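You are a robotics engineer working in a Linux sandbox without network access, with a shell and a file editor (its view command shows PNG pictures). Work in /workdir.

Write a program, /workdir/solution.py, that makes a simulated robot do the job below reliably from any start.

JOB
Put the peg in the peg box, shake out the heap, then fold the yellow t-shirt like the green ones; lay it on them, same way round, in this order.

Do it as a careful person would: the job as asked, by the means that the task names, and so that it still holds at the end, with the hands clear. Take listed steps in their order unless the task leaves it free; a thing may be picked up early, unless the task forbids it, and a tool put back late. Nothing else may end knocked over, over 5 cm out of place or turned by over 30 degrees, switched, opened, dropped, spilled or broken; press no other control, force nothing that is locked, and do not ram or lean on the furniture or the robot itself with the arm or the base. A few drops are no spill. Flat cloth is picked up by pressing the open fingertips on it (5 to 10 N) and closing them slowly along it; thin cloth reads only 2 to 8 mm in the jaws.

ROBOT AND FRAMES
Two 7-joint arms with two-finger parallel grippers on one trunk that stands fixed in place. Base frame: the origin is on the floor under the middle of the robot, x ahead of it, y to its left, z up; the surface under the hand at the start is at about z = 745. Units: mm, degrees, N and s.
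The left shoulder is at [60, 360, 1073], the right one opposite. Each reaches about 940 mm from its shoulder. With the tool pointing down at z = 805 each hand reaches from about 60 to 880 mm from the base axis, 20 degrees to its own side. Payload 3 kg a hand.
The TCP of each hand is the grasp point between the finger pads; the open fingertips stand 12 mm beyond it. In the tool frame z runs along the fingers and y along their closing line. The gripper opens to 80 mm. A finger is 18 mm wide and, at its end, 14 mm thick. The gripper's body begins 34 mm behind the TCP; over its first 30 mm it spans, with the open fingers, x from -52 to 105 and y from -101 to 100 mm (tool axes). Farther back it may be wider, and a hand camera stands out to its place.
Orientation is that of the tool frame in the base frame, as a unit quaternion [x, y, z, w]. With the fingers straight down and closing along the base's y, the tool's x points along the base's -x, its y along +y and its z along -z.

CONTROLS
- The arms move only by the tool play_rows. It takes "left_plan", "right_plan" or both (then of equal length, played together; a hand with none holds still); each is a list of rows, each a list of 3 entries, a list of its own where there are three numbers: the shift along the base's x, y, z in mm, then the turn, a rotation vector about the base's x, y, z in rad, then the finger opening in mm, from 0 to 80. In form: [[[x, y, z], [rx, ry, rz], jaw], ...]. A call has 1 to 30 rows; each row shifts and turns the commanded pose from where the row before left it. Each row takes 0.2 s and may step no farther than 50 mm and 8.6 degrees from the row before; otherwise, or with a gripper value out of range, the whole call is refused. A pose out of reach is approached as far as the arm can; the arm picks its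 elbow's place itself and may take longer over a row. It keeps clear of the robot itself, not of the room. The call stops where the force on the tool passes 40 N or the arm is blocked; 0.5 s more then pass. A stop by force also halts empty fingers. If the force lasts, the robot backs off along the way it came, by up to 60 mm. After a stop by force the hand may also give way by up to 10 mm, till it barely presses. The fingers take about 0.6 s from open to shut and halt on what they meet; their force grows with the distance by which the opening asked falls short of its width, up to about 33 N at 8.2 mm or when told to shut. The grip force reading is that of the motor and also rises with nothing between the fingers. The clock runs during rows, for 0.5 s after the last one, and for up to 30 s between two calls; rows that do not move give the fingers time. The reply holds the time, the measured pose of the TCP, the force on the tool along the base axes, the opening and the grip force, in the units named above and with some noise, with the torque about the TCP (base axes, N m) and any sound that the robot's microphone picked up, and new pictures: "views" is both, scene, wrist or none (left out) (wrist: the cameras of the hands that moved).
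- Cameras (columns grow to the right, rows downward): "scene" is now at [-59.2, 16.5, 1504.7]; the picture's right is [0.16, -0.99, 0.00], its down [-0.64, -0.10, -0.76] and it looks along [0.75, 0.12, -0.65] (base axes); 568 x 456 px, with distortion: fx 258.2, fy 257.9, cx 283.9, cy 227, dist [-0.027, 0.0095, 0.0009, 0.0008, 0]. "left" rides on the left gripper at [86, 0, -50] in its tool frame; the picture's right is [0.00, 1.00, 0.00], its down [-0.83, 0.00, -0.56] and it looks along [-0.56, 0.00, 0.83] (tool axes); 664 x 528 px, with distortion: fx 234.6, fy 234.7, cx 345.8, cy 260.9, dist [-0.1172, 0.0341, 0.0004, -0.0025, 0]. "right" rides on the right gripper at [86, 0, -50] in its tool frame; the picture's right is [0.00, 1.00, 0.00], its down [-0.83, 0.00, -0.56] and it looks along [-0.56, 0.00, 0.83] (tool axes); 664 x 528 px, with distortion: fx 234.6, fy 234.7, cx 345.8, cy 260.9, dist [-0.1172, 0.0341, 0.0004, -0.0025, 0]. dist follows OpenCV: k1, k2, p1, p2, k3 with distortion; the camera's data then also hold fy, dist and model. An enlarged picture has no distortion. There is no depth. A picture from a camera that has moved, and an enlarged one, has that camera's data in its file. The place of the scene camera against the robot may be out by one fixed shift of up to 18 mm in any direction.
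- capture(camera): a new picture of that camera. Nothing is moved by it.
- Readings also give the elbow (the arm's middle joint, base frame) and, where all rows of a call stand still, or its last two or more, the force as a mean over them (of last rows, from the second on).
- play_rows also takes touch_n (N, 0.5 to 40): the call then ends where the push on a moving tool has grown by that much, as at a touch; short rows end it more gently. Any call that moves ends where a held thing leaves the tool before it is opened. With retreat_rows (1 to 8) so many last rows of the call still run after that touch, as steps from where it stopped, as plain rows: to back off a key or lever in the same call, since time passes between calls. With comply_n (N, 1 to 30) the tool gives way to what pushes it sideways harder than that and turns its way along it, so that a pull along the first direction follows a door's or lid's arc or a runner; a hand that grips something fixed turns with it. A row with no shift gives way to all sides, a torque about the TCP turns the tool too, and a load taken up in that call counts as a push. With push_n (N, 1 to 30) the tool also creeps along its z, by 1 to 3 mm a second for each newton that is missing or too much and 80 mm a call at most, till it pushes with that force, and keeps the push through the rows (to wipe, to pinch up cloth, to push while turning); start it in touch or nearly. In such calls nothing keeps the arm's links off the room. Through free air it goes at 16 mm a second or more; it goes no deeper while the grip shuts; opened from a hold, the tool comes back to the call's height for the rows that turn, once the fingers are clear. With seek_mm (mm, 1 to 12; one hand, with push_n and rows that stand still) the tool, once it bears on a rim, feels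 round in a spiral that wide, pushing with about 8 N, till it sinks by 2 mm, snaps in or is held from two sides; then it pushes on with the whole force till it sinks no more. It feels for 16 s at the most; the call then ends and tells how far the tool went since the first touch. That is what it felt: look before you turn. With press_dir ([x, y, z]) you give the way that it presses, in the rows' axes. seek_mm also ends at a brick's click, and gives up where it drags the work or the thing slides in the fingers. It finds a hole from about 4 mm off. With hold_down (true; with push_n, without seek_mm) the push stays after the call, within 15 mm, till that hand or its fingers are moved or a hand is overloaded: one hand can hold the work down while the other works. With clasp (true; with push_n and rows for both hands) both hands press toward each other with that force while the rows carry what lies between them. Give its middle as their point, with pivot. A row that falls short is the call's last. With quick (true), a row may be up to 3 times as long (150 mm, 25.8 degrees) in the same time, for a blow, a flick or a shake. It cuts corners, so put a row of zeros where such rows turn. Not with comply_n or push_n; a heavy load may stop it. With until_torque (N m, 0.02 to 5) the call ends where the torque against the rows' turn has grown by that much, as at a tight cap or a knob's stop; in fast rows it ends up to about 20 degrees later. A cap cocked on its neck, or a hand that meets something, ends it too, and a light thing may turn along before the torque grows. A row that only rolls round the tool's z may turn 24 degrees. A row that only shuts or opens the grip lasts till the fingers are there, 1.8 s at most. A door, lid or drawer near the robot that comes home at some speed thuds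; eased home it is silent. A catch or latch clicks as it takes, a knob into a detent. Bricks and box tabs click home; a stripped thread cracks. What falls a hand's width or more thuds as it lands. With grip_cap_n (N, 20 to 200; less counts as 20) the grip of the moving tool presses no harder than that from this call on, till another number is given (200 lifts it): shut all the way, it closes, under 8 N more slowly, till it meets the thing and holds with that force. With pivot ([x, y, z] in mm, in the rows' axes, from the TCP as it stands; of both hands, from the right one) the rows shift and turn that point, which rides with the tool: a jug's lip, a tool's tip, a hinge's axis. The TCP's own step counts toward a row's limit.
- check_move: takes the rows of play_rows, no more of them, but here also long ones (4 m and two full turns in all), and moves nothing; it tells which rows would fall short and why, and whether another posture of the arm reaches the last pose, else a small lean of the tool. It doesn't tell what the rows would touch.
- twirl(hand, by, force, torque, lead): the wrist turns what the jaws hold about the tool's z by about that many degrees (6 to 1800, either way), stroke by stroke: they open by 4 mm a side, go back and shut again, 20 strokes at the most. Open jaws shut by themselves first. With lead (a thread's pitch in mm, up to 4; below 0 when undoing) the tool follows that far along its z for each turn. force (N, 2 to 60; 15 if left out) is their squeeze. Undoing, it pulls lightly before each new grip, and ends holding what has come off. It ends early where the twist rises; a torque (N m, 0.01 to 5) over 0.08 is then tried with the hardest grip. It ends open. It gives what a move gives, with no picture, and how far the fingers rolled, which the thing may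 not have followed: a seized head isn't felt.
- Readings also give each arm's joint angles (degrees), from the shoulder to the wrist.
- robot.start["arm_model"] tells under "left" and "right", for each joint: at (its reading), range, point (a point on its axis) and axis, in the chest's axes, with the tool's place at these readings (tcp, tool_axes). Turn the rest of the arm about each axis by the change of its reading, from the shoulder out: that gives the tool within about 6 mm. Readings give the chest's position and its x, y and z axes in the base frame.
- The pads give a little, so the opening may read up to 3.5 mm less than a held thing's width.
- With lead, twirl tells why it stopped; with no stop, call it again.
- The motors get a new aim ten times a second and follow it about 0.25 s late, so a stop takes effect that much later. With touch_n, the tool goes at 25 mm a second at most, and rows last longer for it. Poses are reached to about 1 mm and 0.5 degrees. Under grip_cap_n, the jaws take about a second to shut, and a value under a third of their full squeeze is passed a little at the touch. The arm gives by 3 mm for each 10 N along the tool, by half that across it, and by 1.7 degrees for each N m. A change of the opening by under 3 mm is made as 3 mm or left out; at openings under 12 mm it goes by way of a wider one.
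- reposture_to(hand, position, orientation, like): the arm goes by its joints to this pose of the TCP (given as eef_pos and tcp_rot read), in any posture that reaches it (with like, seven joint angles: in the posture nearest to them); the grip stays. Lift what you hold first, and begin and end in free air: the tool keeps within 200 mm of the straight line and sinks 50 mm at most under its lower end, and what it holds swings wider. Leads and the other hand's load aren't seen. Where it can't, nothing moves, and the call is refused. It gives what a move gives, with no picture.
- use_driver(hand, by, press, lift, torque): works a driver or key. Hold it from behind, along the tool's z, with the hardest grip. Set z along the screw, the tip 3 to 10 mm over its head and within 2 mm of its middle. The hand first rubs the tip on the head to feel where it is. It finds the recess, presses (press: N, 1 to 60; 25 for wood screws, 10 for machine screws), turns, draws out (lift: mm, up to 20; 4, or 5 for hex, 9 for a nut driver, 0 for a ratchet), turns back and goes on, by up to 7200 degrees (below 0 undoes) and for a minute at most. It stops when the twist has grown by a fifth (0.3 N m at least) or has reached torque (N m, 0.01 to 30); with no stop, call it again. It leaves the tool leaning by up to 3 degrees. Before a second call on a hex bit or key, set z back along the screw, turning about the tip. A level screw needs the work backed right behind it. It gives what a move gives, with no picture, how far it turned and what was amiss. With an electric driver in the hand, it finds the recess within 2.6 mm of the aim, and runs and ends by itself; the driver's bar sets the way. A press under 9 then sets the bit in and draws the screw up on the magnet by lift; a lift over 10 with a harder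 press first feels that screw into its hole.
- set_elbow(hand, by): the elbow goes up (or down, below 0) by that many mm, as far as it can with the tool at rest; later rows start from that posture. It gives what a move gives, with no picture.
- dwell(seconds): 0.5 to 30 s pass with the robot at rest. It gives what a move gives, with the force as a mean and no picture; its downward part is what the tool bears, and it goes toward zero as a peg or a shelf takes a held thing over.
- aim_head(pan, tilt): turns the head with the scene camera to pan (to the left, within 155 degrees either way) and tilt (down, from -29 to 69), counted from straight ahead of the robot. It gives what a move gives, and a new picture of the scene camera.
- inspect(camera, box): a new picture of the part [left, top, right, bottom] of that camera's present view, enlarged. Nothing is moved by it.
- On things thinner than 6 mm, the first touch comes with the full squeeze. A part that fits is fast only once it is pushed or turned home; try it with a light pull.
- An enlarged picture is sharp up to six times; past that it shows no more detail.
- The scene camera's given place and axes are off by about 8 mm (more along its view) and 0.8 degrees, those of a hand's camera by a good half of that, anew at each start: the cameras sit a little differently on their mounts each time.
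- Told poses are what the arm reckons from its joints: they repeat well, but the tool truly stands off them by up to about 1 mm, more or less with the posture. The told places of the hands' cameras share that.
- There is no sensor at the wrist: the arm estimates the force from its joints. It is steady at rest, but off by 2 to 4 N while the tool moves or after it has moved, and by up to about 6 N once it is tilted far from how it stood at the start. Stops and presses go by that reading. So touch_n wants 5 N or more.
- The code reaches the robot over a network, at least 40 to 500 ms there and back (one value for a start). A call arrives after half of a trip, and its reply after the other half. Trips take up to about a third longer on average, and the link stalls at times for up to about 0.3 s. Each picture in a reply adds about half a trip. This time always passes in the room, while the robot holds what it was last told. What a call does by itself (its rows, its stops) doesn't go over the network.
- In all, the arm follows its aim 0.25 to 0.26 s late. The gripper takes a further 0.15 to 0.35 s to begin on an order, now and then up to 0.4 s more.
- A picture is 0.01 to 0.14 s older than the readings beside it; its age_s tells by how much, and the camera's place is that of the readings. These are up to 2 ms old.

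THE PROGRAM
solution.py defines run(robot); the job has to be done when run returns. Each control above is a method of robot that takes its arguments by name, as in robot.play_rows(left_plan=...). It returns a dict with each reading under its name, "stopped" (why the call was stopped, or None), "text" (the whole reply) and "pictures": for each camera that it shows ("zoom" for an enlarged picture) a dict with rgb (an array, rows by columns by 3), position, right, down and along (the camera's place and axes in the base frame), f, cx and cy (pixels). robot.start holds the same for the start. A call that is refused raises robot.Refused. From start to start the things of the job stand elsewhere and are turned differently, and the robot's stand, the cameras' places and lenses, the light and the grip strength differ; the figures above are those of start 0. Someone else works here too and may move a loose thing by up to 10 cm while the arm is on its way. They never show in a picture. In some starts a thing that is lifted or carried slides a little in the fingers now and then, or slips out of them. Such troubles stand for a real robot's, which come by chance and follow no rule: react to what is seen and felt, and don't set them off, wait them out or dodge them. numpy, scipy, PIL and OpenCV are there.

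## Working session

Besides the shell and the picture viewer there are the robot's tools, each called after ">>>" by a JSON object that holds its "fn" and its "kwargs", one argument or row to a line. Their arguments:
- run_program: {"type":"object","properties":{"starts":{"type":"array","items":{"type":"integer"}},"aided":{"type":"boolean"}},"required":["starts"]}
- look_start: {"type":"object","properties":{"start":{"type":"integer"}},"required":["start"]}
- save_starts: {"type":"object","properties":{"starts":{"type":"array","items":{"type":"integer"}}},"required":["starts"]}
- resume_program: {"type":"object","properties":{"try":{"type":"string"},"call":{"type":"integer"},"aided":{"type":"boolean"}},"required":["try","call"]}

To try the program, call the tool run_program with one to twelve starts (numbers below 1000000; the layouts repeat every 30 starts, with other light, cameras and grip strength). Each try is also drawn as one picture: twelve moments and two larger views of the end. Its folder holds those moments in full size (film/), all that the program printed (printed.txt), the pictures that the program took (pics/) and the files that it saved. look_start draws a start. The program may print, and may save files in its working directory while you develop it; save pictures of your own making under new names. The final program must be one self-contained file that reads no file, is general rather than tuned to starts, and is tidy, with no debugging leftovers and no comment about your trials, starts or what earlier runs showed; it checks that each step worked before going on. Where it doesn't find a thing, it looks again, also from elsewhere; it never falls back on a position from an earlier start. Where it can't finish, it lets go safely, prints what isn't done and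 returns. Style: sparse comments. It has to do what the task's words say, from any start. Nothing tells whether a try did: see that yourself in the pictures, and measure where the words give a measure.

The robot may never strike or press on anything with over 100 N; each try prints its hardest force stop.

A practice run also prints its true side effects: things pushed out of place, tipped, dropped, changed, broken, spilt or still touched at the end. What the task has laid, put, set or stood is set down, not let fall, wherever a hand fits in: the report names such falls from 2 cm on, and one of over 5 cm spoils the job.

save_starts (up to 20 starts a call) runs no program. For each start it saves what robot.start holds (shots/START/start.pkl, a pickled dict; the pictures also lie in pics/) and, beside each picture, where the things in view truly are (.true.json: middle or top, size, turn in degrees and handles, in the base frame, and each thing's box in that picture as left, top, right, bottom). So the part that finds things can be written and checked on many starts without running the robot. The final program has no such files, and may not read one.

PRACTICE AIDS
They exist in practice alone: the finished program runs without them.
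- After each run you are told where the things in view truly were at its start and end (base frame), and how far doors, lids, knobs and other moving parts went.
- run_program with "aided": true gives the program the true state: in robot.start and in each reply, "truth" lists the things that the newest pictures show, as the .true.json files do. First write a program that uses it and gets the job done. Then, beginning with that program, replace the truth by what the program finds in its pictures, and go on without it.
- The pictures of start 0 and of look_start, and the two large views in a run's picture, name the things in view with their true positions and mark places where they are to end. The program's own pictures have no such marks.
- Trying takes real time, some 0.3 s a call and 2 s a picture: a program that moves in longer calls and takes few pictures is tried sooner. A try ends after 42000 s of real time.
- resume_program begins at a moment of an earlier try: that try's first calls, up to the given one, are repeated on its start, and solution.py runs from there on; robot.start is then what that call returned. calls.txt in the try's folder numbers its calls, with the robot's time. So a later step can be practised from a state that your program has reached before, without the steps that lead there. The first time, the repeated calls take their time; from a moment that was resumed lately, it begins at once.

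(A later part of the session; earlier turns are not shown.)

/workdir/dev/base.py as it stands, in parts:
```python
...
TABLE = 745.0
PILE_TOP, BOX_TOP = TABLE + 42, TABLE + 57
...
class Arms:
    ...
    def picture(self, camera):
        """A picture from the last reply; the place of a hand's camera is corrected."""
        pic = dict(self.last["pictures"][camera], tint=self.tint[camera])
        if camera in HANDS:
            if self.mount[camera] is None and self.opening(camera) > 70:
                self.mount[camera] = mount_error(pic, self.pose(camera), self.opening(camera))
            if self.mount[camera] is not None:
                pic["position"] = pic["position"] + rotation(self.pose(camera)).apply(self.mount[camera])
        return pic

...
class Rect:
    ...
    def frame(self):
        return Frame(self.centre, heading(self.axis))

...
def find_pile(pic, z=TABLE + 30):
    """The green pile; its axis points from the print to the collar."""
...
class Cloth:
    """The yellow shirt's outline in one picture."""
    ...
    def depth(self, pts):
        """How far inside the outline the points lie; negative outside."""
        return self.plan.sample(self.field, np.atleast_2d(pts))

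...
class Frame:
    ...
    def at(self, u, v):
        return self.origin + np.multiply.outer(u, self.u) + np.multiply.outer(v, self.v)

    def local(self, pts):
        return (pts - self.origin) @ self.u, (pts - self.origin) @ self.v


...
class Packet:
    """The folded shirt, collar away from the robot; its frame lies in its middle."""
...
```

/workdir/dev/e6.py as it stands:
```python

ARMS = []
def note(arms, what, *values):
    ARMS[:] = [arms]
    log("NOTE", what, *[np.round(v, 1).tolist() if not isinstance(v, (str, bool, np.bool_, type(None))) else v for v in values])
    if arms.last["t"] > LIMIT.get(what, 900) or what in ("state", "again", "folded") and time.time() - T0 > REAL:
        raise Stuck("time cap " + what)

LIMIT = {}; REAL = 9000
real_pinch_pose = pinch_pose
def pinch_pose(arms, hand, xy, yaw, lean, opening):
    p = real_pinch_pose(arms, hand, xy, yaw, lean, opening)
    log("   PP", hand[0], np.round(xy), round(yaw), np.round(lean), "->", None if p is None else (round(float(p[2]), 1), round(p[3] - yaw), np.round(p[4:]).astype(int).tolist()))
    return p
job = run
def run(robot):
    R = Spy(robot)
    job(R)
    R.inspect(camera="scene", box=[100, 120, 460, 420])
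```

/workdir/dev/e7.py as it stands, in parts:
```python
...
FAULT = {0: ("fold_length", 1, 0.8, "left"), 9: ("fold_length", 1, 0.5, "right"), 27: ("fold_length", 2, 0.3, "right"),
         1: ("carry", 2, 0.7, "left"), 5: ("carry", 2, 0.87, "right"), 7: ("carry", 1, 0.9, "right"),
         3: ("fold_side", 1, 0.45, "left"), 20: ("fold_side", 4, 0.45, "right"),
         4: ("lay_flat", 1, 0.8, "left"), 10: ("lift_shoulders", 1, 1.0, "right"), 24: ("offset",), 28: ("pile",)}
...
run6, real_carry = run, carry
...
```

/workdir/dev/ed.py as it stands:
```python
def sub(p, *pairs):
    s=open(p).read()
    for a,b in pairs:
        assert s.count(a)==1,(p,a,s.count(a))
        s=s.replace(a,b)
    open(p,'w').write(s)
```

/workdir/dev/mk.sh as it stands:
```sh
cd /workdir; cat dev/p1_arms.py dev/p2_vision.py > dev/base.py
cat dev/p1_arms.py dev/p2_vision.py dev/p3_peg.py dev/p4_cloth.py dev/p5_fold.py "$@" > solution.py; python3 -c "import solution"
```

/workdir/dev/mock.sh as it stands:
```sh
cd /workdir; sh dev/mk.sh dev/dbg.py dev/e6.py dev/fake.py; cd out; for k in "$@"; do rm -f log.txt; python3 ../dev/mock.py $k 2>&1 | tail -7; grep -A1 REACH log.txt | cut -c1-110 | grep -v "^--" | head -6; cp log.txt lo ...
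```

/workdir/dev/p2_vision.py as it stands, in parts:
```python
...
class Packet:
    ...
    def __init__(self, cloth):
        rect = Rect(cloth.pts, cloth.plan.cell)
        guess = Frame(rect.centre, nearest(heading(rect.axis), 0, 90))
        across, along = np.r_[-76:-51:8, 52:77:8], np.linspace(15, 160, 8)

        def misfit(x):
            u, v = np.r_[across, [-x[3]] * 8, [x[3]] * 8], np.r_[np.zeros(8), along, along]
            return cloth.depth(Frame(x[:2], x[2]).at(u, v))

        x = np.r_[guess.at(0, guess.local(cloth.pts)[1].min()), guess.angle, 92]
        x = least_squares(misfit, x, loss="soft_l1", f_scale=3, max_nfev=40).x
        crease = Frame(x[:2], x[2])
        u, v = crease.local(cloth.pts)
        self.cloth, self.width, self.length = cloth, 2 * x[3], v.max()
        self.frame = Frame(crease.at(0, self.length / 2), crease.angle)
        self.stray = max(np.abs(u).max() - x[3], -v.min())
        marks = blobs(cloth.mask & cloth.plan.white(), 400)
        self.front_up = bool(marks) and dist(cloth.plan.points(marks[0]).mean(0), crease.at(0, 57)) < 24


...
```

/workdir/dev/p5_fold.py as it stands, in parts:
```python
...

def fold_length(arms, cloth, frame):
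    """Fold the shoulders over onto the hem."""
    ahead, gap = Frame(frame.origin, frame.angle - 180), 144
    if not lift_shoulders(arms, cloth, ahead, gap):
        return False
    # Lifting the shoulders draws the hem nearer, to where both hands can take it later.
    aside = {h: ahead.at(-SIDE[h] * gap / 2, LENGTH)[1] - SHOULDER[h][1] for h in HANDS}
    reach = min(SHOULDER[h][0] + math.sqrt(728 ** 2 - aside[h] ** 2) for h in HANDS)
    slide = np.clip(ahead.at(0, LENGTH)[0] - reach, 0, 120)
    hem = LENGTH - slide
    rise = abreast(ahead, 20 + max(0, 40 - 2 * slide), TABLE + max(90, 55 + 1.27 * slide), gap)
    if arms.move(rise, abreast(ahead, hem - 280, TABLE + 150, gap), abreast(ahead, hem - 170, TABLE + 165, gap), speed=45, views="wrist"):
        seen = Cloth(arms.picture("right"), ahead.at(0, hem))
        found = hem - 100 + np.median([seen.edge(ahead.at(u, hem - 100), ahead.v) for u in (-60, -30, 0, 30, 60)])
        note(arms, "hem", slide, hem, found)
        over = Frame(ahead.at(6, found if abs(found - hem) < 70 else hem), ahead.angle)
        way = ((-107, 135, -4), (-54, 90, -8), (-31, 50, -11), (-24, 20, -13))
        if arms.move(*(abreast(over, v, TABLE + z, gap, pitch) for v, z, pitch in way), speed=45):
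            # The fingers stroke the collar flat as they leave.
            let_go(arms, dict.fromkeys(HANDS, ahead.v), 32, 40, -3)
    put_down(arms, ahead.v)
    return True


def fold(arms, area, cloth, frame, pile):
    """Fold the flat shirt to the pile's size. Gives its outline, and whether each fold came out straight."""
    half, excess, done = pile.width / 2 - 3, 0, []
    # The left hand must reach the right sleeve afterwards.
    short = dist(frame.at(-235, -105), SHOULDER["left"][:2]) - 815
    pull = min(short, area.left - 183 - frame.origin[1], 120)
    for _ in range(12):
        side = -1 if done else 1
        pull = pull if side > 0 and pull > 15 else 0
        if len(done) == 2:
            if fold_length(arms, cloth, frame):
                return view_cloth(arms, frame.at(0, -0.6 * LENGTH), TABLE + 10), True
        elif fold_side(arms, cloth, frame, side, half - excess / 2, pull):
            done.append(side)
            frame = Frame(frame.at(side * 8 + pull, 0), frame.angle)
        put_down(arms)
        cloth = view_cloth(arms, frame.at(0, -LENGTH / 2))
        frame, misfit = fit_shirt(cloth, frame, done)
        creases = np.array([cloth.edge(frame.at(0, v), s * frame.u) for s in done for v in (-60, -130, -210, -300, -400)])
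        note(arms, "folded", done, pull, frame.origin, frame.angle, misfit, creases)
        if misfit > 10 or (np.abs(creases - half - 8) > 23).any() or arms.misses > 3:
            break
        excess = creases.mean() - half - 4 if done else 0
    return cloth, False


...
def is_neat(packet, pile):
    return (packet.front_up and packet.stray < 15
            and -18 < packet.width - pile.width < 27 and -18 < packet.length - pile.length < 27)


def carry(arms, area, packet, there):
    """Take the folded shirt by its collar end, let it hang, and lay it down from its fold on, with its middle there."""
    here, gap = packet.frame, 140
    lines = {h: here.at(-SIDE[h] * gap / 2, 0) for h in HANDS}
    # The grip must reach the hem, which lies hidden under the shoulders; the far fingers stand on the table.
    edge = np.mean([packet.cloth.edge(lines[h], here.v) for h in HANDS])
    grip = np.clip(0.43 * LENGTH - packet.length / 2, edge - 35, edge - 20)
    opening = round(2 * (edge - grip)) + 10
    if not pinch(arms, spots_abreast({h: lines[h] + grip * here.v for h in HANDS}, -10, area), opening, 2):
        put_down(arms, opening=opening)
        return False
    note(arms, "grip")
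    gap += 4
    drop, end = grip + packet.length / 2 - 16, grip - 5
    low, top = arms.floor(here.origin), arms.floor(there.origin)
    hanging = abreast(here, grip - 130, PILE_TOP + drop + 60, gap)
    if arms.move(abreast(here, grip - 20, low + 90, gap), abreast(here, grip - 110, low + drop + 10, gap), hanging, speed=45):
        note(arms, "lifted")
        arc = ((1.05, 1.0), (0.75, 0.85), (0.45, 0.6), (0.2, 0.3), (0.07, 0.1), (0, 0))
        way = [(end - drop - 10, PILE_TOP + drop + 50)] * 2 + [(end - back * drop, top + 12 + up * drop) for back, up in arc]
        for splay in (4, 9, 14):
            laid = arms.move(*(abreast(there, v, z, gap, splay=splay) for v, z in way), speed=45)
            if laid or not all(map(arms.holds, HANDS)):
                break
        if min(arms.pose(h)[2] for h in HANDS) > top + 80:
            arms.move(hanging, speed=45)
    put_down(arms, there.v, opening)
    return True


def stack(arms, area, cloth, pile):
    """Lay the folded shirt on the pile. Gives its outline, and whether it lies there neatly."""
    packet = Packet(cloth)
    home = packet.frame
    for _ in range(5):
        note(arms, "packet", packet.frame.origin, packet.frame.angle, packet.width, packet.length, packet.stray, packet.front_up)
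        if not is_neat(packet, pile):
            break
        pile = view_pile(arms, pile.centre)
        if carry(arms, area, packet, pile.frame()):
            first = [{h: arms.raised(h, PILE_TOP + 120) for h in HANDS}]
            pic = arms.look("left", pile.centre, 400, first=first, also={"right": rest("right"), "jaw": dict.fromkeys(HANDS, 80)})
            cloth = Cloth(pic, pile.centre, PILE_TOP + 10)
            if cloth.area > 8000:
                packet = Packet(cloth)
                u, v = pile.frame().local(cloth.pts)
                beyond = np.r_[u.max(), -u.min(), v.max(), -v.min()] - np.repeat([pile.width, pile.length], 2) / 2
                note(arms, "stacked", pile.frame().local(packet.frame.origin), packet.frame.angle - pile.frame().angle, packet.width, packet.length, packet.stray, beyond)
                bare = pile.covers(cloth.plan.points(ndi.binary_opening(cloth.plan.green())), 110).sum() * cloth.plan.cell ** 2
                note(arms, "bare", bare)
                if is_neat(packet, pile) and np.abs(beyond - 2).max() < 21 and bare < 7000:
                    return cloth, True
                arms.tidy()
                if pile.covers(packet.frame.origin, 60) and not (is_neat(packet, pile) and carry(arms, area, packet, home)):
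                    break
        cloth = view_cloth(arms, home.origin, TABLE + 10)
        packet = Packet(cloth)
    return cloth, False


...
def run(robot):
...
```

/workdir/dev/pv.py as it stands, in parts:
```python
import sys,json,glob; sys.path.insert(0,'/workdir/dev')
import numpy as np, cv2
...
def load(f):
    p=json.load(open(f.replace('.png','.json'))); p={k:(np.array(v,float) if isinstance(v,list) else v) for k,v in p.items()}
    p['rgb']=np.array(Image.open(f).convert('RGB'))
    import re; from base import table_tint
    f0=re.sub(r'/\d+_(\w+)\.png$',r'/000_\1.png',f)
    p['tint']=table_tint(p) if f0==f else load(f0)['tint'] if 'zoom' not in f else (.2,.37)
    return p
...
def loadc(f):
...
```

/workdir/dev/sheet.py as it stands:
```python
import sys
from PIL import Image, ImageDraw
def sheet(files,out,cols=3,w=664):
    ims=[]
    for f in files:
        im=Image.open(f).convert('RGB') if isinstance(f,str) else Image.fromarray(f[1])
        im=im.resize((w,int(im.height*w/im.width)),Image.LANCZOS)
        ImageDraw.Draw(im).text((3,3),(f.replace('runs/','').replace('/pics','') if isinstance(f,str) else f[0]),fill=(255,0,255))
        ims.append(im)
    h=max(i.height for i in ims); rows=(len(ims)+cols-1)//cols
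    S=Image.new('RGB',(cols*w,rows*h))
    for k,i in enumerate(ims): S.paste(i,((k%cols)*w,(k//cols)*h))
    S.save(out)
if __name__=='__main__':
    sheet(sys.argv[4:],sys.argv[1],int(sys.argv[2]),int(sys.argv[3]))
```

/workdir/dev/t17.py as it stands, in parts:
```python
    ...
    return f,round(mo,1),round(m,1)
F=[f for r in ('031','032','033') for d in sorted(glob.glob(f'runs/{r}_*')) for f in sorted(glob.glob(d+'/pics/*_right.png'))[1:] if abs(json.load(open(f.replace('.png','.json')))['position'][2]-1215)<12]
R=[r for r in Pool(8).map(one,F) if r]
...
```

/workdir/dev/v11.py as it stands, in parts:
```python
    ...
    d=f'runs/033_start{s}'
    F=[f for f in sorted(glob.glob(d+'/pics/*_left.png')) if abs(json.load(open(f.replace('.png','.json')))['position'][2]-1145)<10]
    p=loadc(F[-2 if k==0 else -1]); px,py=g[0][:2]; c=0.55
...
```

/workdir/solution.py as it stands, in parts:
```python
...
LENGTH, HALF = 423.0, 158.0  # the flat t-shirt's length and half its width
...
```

View /workdir/out/a.png

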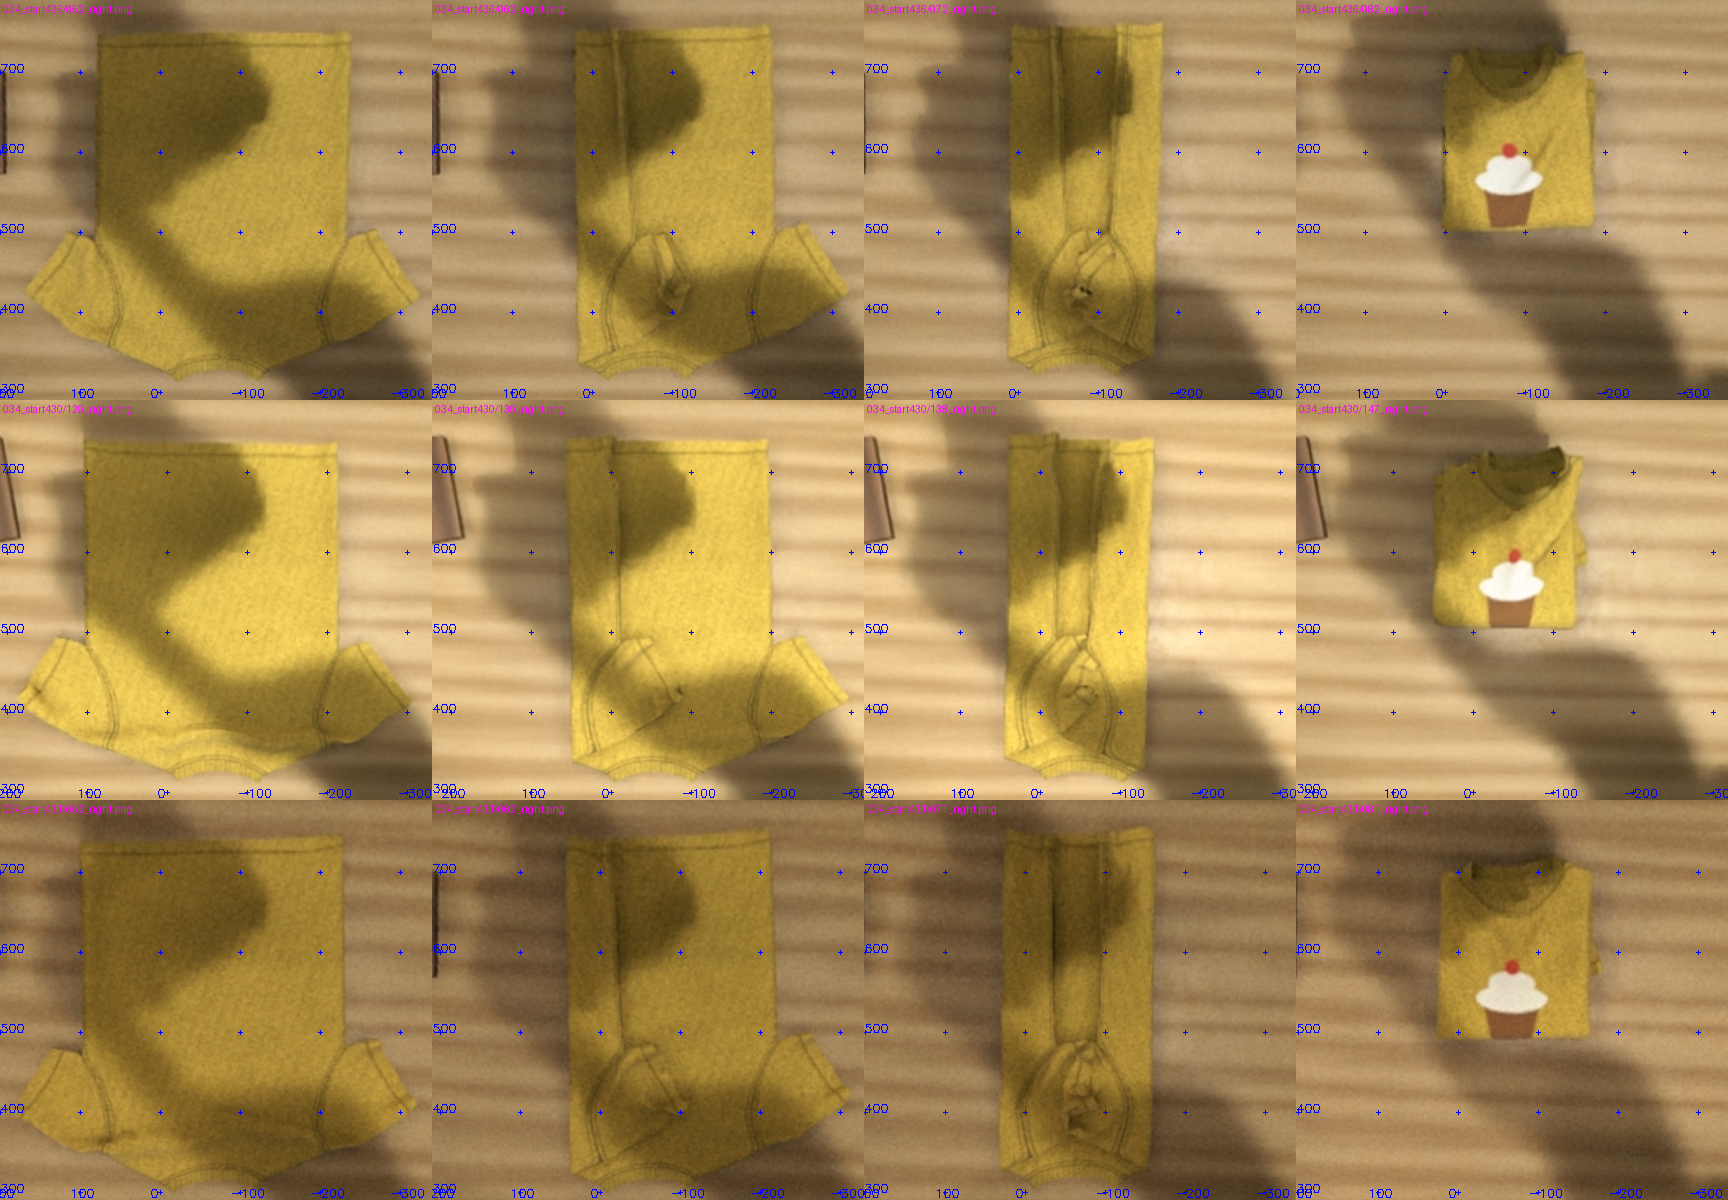

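View /workdir/runs/034_start436/film.png

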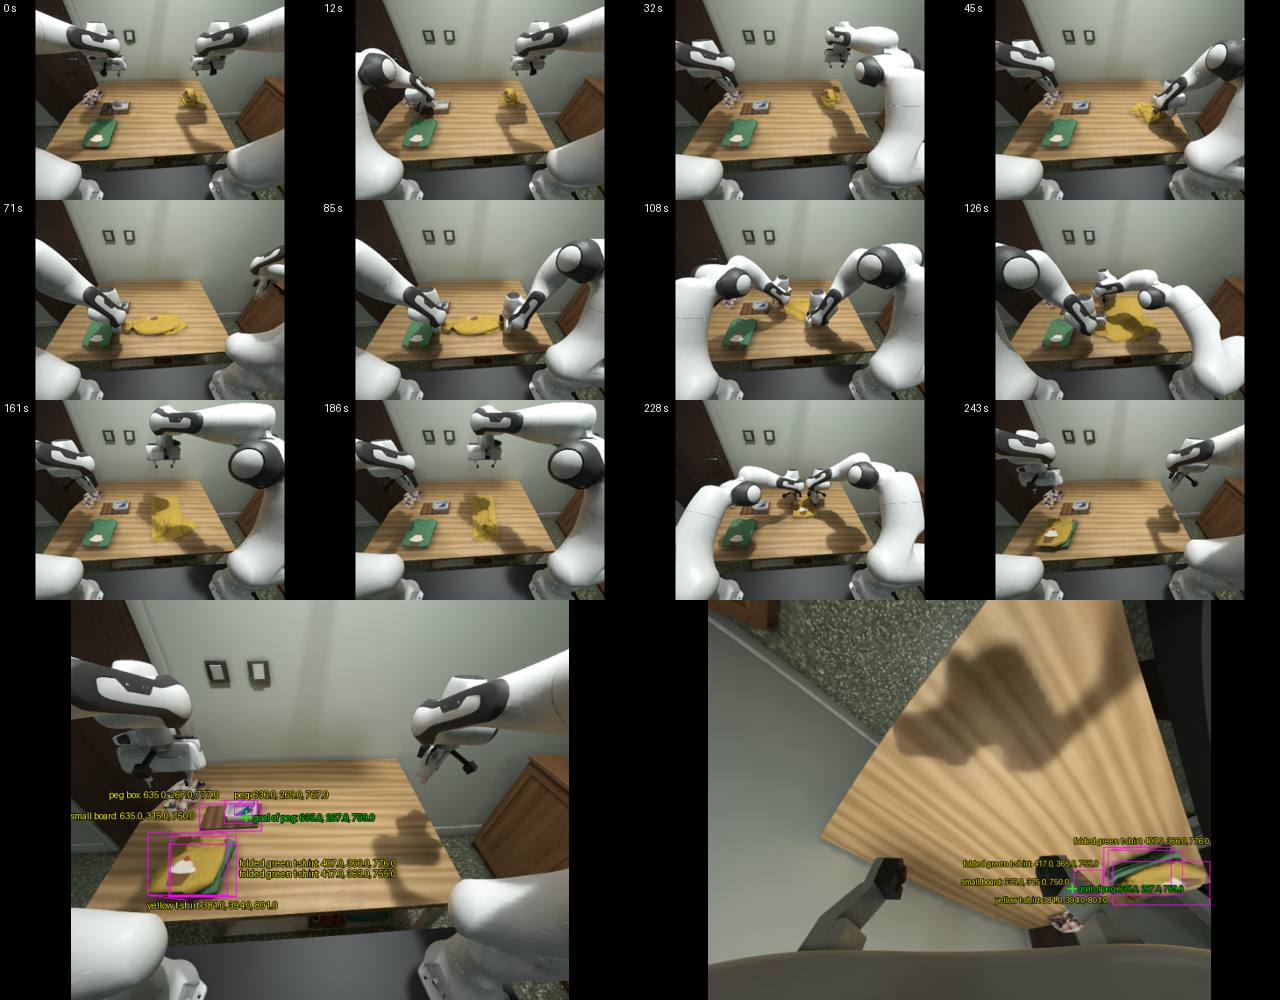

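```bash
cd /workdir && cat > dev/t18.py <<'E'
import sys,glob,re,ast; sys.path.insert(0,'/workdir/dev')
from pv import *
from base import *
def desc(k):
    c=k.cloth; f=k.frame; w,l=k.width/2,k.length/2
    gaps=-c.depth(f.at(np.array([-w,w,-w,w]),np.array([-l,-l,l-22,l-22])))
    return f"{k.width:.0f}x{k.length:.0f} s{k.stray:.0f} gaps{np.round(gaps).astype(int).tolist()} fill{c.area/k.width/k.length:.3f}"
for r in sys.argv[1:]:
  for d in sorted(glob.glob(f'runs/{r}_*')):
    Z=lambda f:json.load(open(f.replace('.png','.json')))['position'][2]
    fl=[f for f in sorted(glob.glob(d+'/pics/*_left.png')) if abs(Z(f)-1145)<10]
    fr=[f for f in sorted(glob.glob(d+'/pics/*_right.png'))[1:] if abs(Z(f)-1215)<12]
    p=loadc(fr[-1]); a=Packet(Cloth(p,p['position'][:2],TABLE+10))
    pile=find_pile(loadc(fl[-2]))
    b=Packet(Cloth(loadc(fl[-1]),pile.centre,PILE_TOP+10))
    u,v=pile.frame().local(b.cloth.pts)
    beyond=np.r_[u.max(),-u.min(),v.max(),-v.min()]-np.repeat([pile.width,pile.length],2)/2
    print(d[5:].replace('_start','.'),desc(a),'|',desc(b),f'pile{pile.width:.0f}x{pile.length:.0f}',np.round(beyond).astype(int).tolist(),f'a{b.frame.angle-pile.frame().angle:.0f}',len(fr))
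E
python3 dev/t18.py 033 034 | sed 's/, /,/g'
```

```text
033.391 181x225 s3 gaps[1,7,3,-2] fill0.902 | 187x213 s5 gaps[1,7,1,0] fill0.904 pile181x218 [1,13,-6,3] a-1 6
033.392 181x218 s3 gaps[1,10,6,3] fill0.902 | 184x222 s2 gaps[0,8,6,4] fill0.874 pile180x217 [3,9,1,3] a-3 6
033.393 182x222 s1 gaps[4,5,4,3] fill0.909 | 184x213 s2 gaps[6,3,4,2] fill0.898 pile182x219 [2,15,-4,2] a-5 8
033.394 177x215 s5 gaps[1,6,-1,-5] fill0.924 | 183x211 s6 gaps[0,5,2,-6] fill0.909 pile180x218 [10,12,-7,-1] a-3 6
033.395 179x221 s2 gaps[3,5,0,1] fill0.912 | 181x222 s5 gaps[2,5,1,-4] fill0.903 pile183x218 [-2,7,-4,12] a2 6
033.397 172x224 s4 gaps[2,7,4,4] fill0.908 | 182x211 s4 gaps[7,5,3,3] fill0.894 pile180x214 [2,6,-3,1] a1 7
033.399 187x219 s3 gaps[3,8,1,2] fill0.913 | 189x216 s10 gaps[6,3,6,8] fill0.878 pile180x218 [10,16,3,3] a-9 6
033.404 187x220 s4 gaps[0,6,7,4] fill0.904 | 194x212 s6 gaps[3,3,14,-3] fill0.909 pile180x217 [8,15,0,0] a2 6
033.410 175x215 s5 gaps[2,4,-4,-4] fill0.930 | 180x208 s3 gaps[3,3,-2,-2] fill0.922 pile180x216 [11,4,1,-3] a3 10
033.414 179x216 s6 gaps[3,3,3,3] fill0.925 | 184x212 s8 gaps[6,3,5,1] fill0.900 pile180x216 [8,6,8,-12] a1 7
033.415 183x216 s4 gaps[5,9,1,0] fill0.923 | 188x212 s2 gaps[3,10,4,0] fill0.921 pile179x215 [10,2,3,-2] a2 6
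033.419 182x216 s4 gaps[1,10,3,4] fill0.917 | 185x221 s5 gaps[3,6,5,7] fill0.868 pile181x219 [-2,18,-4,8] a-3 6
034.420 189x213 s2 gaps[5,7,4,3] fill0.892 | 188x211 s4 gaps[4,4,11,-1] fill0.883 pile182x218 [0,13,4,-9] a0 6
034.426 191x225 s3 gaps[4,1,14,11] fill0.888 | 198x217 s2 gaps[5,3,8,8] fill0.892 pile182x219 [11,9,-4,7] a2 6
034.428 178x223 s2 gaps[4,6,3,-2] fill0.903 | 183x224 s3 gaps[3,4,6,-1] fill0.883 pile182x218 [1,3,-2,11] a0 6
034.430 178x223 s11 gaps[7,4,13,-5] fill0.913 | 181x213 s8 gaps[3,6,5,-7] fill0.911 pile181x217 [9,1,-8,6] a0 12
034.431 184x222 s11 gaps[1,6,4,0] fill0.911 | 188x218 s11 gaps[0,2,2,1] fill0.914 pile181x218 [9,18,-7,14] a-3 6
034.432 181x218 s7 gaps[2,6,4,-4] fill0.925 | 185x224 s5 gaps[2,4,7,-2] fill0.897 pile180x219 [9,10,8,-2] a-3 7
034.433 186x213 s3 gaps[4,2,2,1] fill0.915 | 191x212 s4 gaps[3,1,6,1] fill0.914 pile181x218 [19,0,-2,0] a2 6
034.435 187x223 s2 gaps[3,8,5,1] fill0.905 | 191x221 s2 gaps[3,3,7,3] fill0.894 pile182x218 [2,12,-4,9] a-1 6
034.436 187x230 s3 gaps[3,7,12,10] fill0.890 | 186x219 s14 gaps[1,27,9,-1] fill0.948 pile182x218 [-11,19,-6,22] a1 6
034.437 184x221 s5 gaps[5,4,3,4] fill0.904 | 189x215 s3 gaps[2,4,7,-1] fill0.899 pile180x216 [2,10,0,0] a1 6
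034.440 179x213 s2 gaps[5,5,1,-1] fill0.918 | 183x211 s3 gaps[5,3,4,-2] fill0.897 pile181x216 [3,5,-4,0] a0 16
034.441 186x219 s3 gaps[1,11,3,6] fill0.918 | 186x219 s4 gaps[0,7,7,4] fill0.913 pile181x217 [3,9,-4,8] a0 6
```

```bash
cd /workdir && cat dev/e7.py; grep -l "NOTE again" runs/*/log.txt | tr '\n' ' '; for f in $(grep -l "NOTE again" runs/02[89]*/log.txt runs/03*/log.txt); do echo "$f: $(grep -E 'NOTE (again|stacked|state|flat)' $f | awk '{print $2=="state"?$3:$2}' | tr '\n' ' ' | cut -c1-200)"; done
```

```text
TUNE = {}
PILES = {0: (444, 469), 1: (448, 397), 3: (436, 304), 4: (389, 461), 5: (442, 209), 7: (370, 338), 9: (407, 143), 10: (412, 355), 20: (405, 186), 24: (377, 277), 27: (509, 277), 28: (398, 294)}
# function, n-th call in it, share of its rows, hand
FAULT = {0: ("fold_length", 1, 0.8, "left"), 9: ("fold_length", 1, 0.5, "right"), 27: ("fold_length", 2, 0.3, "right"),
         1: ("carry", 2, 0.7, "left"), 5: ("carry", 2, 0.87, "right"), 7: ("carry", 1, 0.9, "right"),
         3: ("fold_side", 1, 0.45, "left"), 20: ("fold_side", 4, 0.45, "right"),
         4: ("lay_flat", 1, 0.8, "left"), 10: ("lift_shoulders", 1, 1.0, "right"), 24: ("offset",), 28: ("pile",)}
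class Faulty:
    def __init__(s, robot, fault):
        s.r, s.fault, s.count, s.start, s.Refused = robot, fault, 0, robot.start, robot.Refused
    def __getattr__(s, name):
        return getattr(s.r, name)
    def play_rows(s, **kw):
        who = [f.name for f in traceback.extract_stack() if f.name not in ("move", "play", "call", "play_rows")][-1]
        if who == s.fault[0]:
            s.count += 1
            if s.count == s.fault[1]:
                plans = {k: v[:max(1, round(len(v) * s.fault[2]))] for k, v in kw.items() if "plan" in k}
                s.r.play_rows(**{**kw, **plans})
                key = s.fault[3] + "_plan"
                s.r.play_rows(**{key: [[[0, 0, 0], [0, 0, 0], 80]] * 3})
                rep = dict(s.r.play_rows(**{key: [[[0, 0, 8], [0, 0, 0], 0], [[0, 0, 0], [0, 0, 0], 0], [[0, 0, 0], [0, 0, 0], 0]]}, views="wrist"))
                rep["stopped"] = "the held thing left the tool"; rep["text"] += "\nFAULT left the tool"
                return rep
        return s.r.play_rows(**kw)
run6, real_carry = run, carry
def carry(arms, area, packet, there):
    kind = TUNE.pop("fault", None)
    if kind == "offset":
        there = Frame(there.at(35, 0), there.angle)
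    if kind == "pile":
        there = Frame(there.at(-20, 0), there.angle)
        done = real_carry(arms, area, packet, there)
        arms.move({"right": arms.raised("right", TABLE + 200)}, {"right": rest("right")})
        if pinch(arms, {"left": (there.at(-60, 80), -90, (0, 0))}):
            arms.move({"left": shifted(arms.pose("left"), (-60, -50), 120)}, {"left": shifted(arms.pose("left"), (-130, -110), 35)}, speed=45)
        let_go(arms, {"left": (0, 0)})
        return done
    return real_carry(arms, area, packet, there)
def run(robot):
    global REAL
    REAL = 12000
    c = truth(robot.start, "folded green t-shirt")
    c = max(c, key=lambda t: t["centre"][2])["centre"][:2]
    k = min(PILES, key=lambda k: dist(PILES[k], c)); i = sorted(PILES).index(k)
    TUNE.update(fault=FAULT[k][0], pitch=10 * (i % 2), sweep=(40, 40, 22, 22)[i % 4]); log("NOTE tune", k, TUNE)
    run6(Faulty(robot, FAULT[k]))
runs/014_start120/log.txt runs/014_start121/log.txt runs/014_start122/log.txt runs/014_start128/log.txt runs/014_start134/log.txt runs/014_start136/log.txt runs/014_start145/log.txt runs/014_start146/log.txt runs/014_start147/log.txt runs/018_start157/log.txt runs/018_start170/log.txt runs/018_start176/log.txt runs/022_start181/log.txt runs/022_start182/log.txt runs/022_start183/log.txt runs/022_start194/log.txt runs/022_start200/log.txt runs/022_start207/log.txt runs/022_start208/log.txt runs/028_start240/log.txt runs/028_start241/log.txt runs/028_start243/log.txt runs/028_start247/log.txt runs/028_start249/log.txt runs/028_start260/log.txt runs/028_start267/log.txt runs/028_start268/log.txt runs/028_start240/log.txt: None tip shoulders flat again None None tip shoulders flat again None tip tip tip 
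runs/028_start241/log.txt: None tip hem shoulders flat shoulders flat shoulders flat shoulders hem shoulders flat stacked again None tip tip tip 
runs/028_start243/log.txt: None tip shoulders flat again None None None shoulders flat shoulders flat hem shoulders flat stacked again None None None None None heap tip 
runs/028_start247/log.txt: None tip shoulders flat stacked again None tip tip tips tip tip tip tip tip 
runs/028_start249/log.txt: None tip shoulders flat shoulders flat hem shoulders flat again None None tip tips tip shoulders tip shoulders flat 
runs/028_start260/log.txt: None tip shoulders flat again None tip tip tip tips tip hem shoulders flat stacked again 
runs/028_start267/log.txt: None tip hem shoulders flat stacked again None tip shoulders flat stacked again None tip 
runs/028_start268/log.txt: None tip shoulders flat stacked again None tip tip tip 
```

```bash
cd /workdir && PYTHONPATH=dev python3 - <<'E'
from ed import sub
sub('dev/p2_vision.py',
('''        self.stray = max(np.abs(u).max() - x[3], -v.min())
''','''        stray = max(np.abs(u).max() - x[3], -v.min())
        dent = -cloth.depth(crease.at(np.array([-x[3], x[3]]), np.zeros(2))).min()
        self.square = stray < 13.5 and dent < 18
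'''))
sub('dev/p5_fold.py',
('packet.front_up and packet.stray < 15\n','packet.front_up and packet.square\n'),
('''np.clip(0.43 * LENGTH - packet.length / 2, edge - 35, edge - 20)
    opening = round(2 * (edge - grip)) + 10
''','''np.clip(0.69 * LENGTH - packet.length, edge - 45, edge - 20)
    opening = min(80, round(2 * (edge - grip)) + 10)
'''),
('- 16, grip - 5','- 16, grip - 3'),
('packet.length, packet.stray, packet.front_up)','packet.length, packet.square, packet.front_up)'),
('packet.length, packet.stray, beyond)','packet.length, packet.square, beyond)'))
sub('dev/e7.py',
('9: ("fold_length", 1, 0.5, "right")','9: ("shallow",)'),
('7: ("carry", 1, 0.9, "right")','7: ("shallow",)'),
('10: ("lift_shoulders", 1, 1.0, "right")','10: ("long",)'),
('''    if kind == "offset":''','''    if kind == "shallow":
        global pinch
        keep = pinch
        def pinch(arms, spots, opening, least):
            xy, yaw, lean = spots["right"]
            return keep(arms, {**spots, "right": (xy + (22, 0), yaw, lean)}, 50, least)
        try:
            return real_carry(arms, area, packet, there)
        finally:
            pinch = keep
    if kind == "offset":'''),
('''    run6(Faulty''','''    if FAULT[k][0] == "long":
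        global fold_length
        import inspect
        src = LONG
        exec(src, globals())
    run6(Faulty'''),
('''        import inspect
''',''),
('TUNE = {}\n','TUNE = {}\n'))
src=open('dev/p5_fold.py').read()
i=src.index('def fold_length'); j=src.index('def fold(')
long=src[i:j].replace('else hem), ahead.angle)','else hem) + 22 * ahead.v, ahead.angle)')
s=open('dev/e7.py').read()
s=s.replace('''        global fold_length
        src = LONG
        exec(src, globals())
''','''        global fold_length
        fold_length = long_fold
''').replace('run6, real_carry = run, carry', long.replace('def fold_length','def long_fold')+'run6, real_carry = run, carry')
s=s.replace('if kind == "shallow":\n        global pinch\n','if kind == "shallow":\n').replace('def carry(arms, area, packet, there):\n','def carry(arms, area, packet, there):\n    global pinch\n')
s=s.replace('def run(robot):\n    global REAL','def run(robot):\n    global REAL, fold_length').replace('        global fold_length\n','')
s=s.replace('4: ("lay_flat", 1, 0.8, "left")','4: ("long",)').replace('27: ("fold_length", 2, 0.3, "right")','27: ("long",)')
open('dev/e7.py','w').write(s)
sub('dev/e6.py',('LIMIT.get(what, 900)','LIMIT.get(what, 1500)'))
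E
sh dev/mk.sh dev/dbg.py dev/e6.py dev/e7.py; sed -n '/^def long_fold/,$p' solution.py | tail -58; cat dev/mock.py | head -40
```

```text
def long_fold(arms, cloth, frame):
    """Fold the shoulders over onto the hem."""
    ahead, gap = Frame(frame.origin, frame.angle - 180), 144
    if not lift_shoulders(arms, cloth, ahead, gap):
        return False
    # Lifting the shoulders draws the hem nearer, to where both hands can take it later.
    aside = {h: ahead.at(-SIDE[h] * gap / 2, LENGTH)[1] - SHOULDER[h][1] for h in HANDS}
    reach = min(SHOULDER[h][0] + math.sqrt(728 ** 2 - aside[h] ** 2) for h in HANDS)
    slide = np.clip(ahead.at(0, LENGTH)[0] - reach, 0, 120)
    hem = LENGTH - slide
    rise = abreast(ahead, 20 + max(0, 40 - 2 * slide), TABLE + max(90, 55 + 1.27 * slide), gap)
    if arms.move(rise, abreast(ahead, hem - 280, TABLE + 150, gap), abreast(ahead, hem - 170, TABLE + 165, gap), speed=45, views="wrist"):
        seen = Cloth(arms.picture("right"), ahead.at(0, hem))
        found = hem - 100 + np.median([seen.edge(ahead.at(u, hem - 100), ahead.v) for u in (-60, -30, 0, 30, 60)])
        note(arms, "hem", slide, hem, found)
        over = Frame(ahead.at(6, found if abs(found - hem) < 70 else hem) + 22 * ahead.v, ahead.angle)
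        way = ((-107, 135, -4), (-54, 90, -8), (-31, 50, -11), (-24, 20, -13))
        if arms.move(*(abreast(over, v, TABLE + z, gap, pitch) for v, z, pitch in way), speed=45):
            # The fingers stroke the collar flat as they leave.
            let_go(arms, dict.fromkeys(HANDS, ahead.v), 32, 40, -3)
    put_down(arms, ahead.v)
    return True


run6, real_carry = run, carry
def carry(arms, area, packet, there):
    global pinch
    kind = TUNE.pop("fault", None)
    if kind == "shallow":
        keep = pinch
        def pinch(arms, spots, opening, least):
            xy, yaw, lean = spots["right"]
            return keep(arms, {**spots, "right": (xy + (22, 0), yaw, lean)}, 50, least)
        try:
            return real_carry(arms, area, packet, there)
        finally:
            pinch = keep
    if kind == "offset":
        there = Frame(there.at(35, 0), there.angle)
    if kind == "pile":
        there = Frame(there.at(-20, 0), there.angle)
        done = real_carry(arms, area, packet, there)
        arms.move({"right": arms.raised("right", TABLE + 200)}, {"right": rest("right")})
        if pinch(arms, {"left": (there.at(-60, 80), -90, (0, 0))}):
            arms.move({"left": shifted(arms.pose("left"), (-60, -50), 120)}, {"left": shifted(arms.pose("left"), (-130, -110), 35)}, speed=45)
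        let_go(arms, {"left": (0, 0)})
        return done
    return real_carry(arms, area, packet, there)
def run(robot):
    global REAL, fold_length
    REAL = 12000
    c = truth(robot.start, "folded green t-shirt")
    c = max(c, key=lambda t: t["centre"][2])["centre"][:2]
    k = min(PILES, key=lambda k: dist(PILES[k], c)); i = sorted(PILES).index(k)
    TUNE.update(fault=FAULT[k][0], pitch=10 * (i % 2), sweep=(40, 40, 22, 22)[i % 4]); log("NOTE tune", k, TUNE)
    if FAULT[k][0] == "long":
        fold_length = long_fold
    run6(Faulty(robot, FAULT[k]))
"""Smoke test: static pictures, ideal arms."""
import sys, pickle, json, importlib.util, numpy as np, copy
from scipy.spatial.transform import Rotation as Rot
class Refused(Exception): pass
class Mock:
    Refused=Refused
    def __init__(s,k,M):
        s.M=M; s.start=pickle.load(open(f'/workdir/shots/{k}/start.pkl','rb')); T={}
        for c in ['scene','left','right']:
            for t in json.load(open(f'/workdir/shots/{k}/pics/000_{c}.true.json'))['things']: T.setdefault(t['name'],t)
        s.start['truth']=list(T.values()); s.s=dict(s.start); s.s['pictures']=dict(s.s['pictures'],zoom=s.s['pictures']['scene']); s.s['text']=''
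    def play_rows(s,quick=False,views=None,**kw):
        for h in('left','right'):
            P=kw.get(h+'_plan')
            if P is None: continue
            assert 1<=len(P)<=30; json.dumps(P)
            p=np.array(s.s[h+'_eef_pos']); q=Rot.from_quat(s.s[h+'_tcp_rot'])
            for d,w,j in P:
                assert np.linalg.norm(d)<=(150 if quick else 50) and np.degrees(np.linalg.norm(w))<=(25.8 if quick else 8.6) and 0<=j<=80,(d,w,j)
                assert not(quick and 'push_n' in kw)
                p=p+d; q=Rot.from_rotvec(w)*q
                z=q.apply([0,0,1]); e=p-207*z-s.M.SHOULDER[h]; st=np.linalg.norm(e-88*s.M.unit(e-(e@z)*z))
                if not 215<st<712: s.M.log('   REACH',h,p,round(st))
            s.s[h+'_eef_pos']=p.round(1).tolist(); s.s[h+'_tcp_rot']=q.as_quat().tolist(); s.s[h+'_opening']=max(j,4); n=len(P)
        s.s['pictures']=dict(s.s['pictures'])
        for h in('left','right'):
            q=Rot.from_quat(s.s[h+'_tcp_rot'])
            s.s['pictures'][h]=dict(s.s['pictures'][h],position=s.s[h+'_eef_pos']+q.apply([86,0,-50]),right=q.apply([0,1,0]),down=q.apply([-.828,0,-.561]),along=q.apply([-.561,0,.828]))
        s.s['t']=round(s.s['t']+n*.2+.8,1)
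        return dict(s.s)
    def capture(s,**k): return dict(s.s)
    inspect=aim_head=reposture_to=capture
if __name__=='__main__':
    spec=importlib.util.spec_from_file_location('sol','/workdir/solution.py'); M=importlib.util.module_from_spec(spec); spec.loader.exec_module(M)
    for k in sys.argv[1:]:
        m=Mock(int(k),M); M.run(m); print('END',k,m.s['t'])
```

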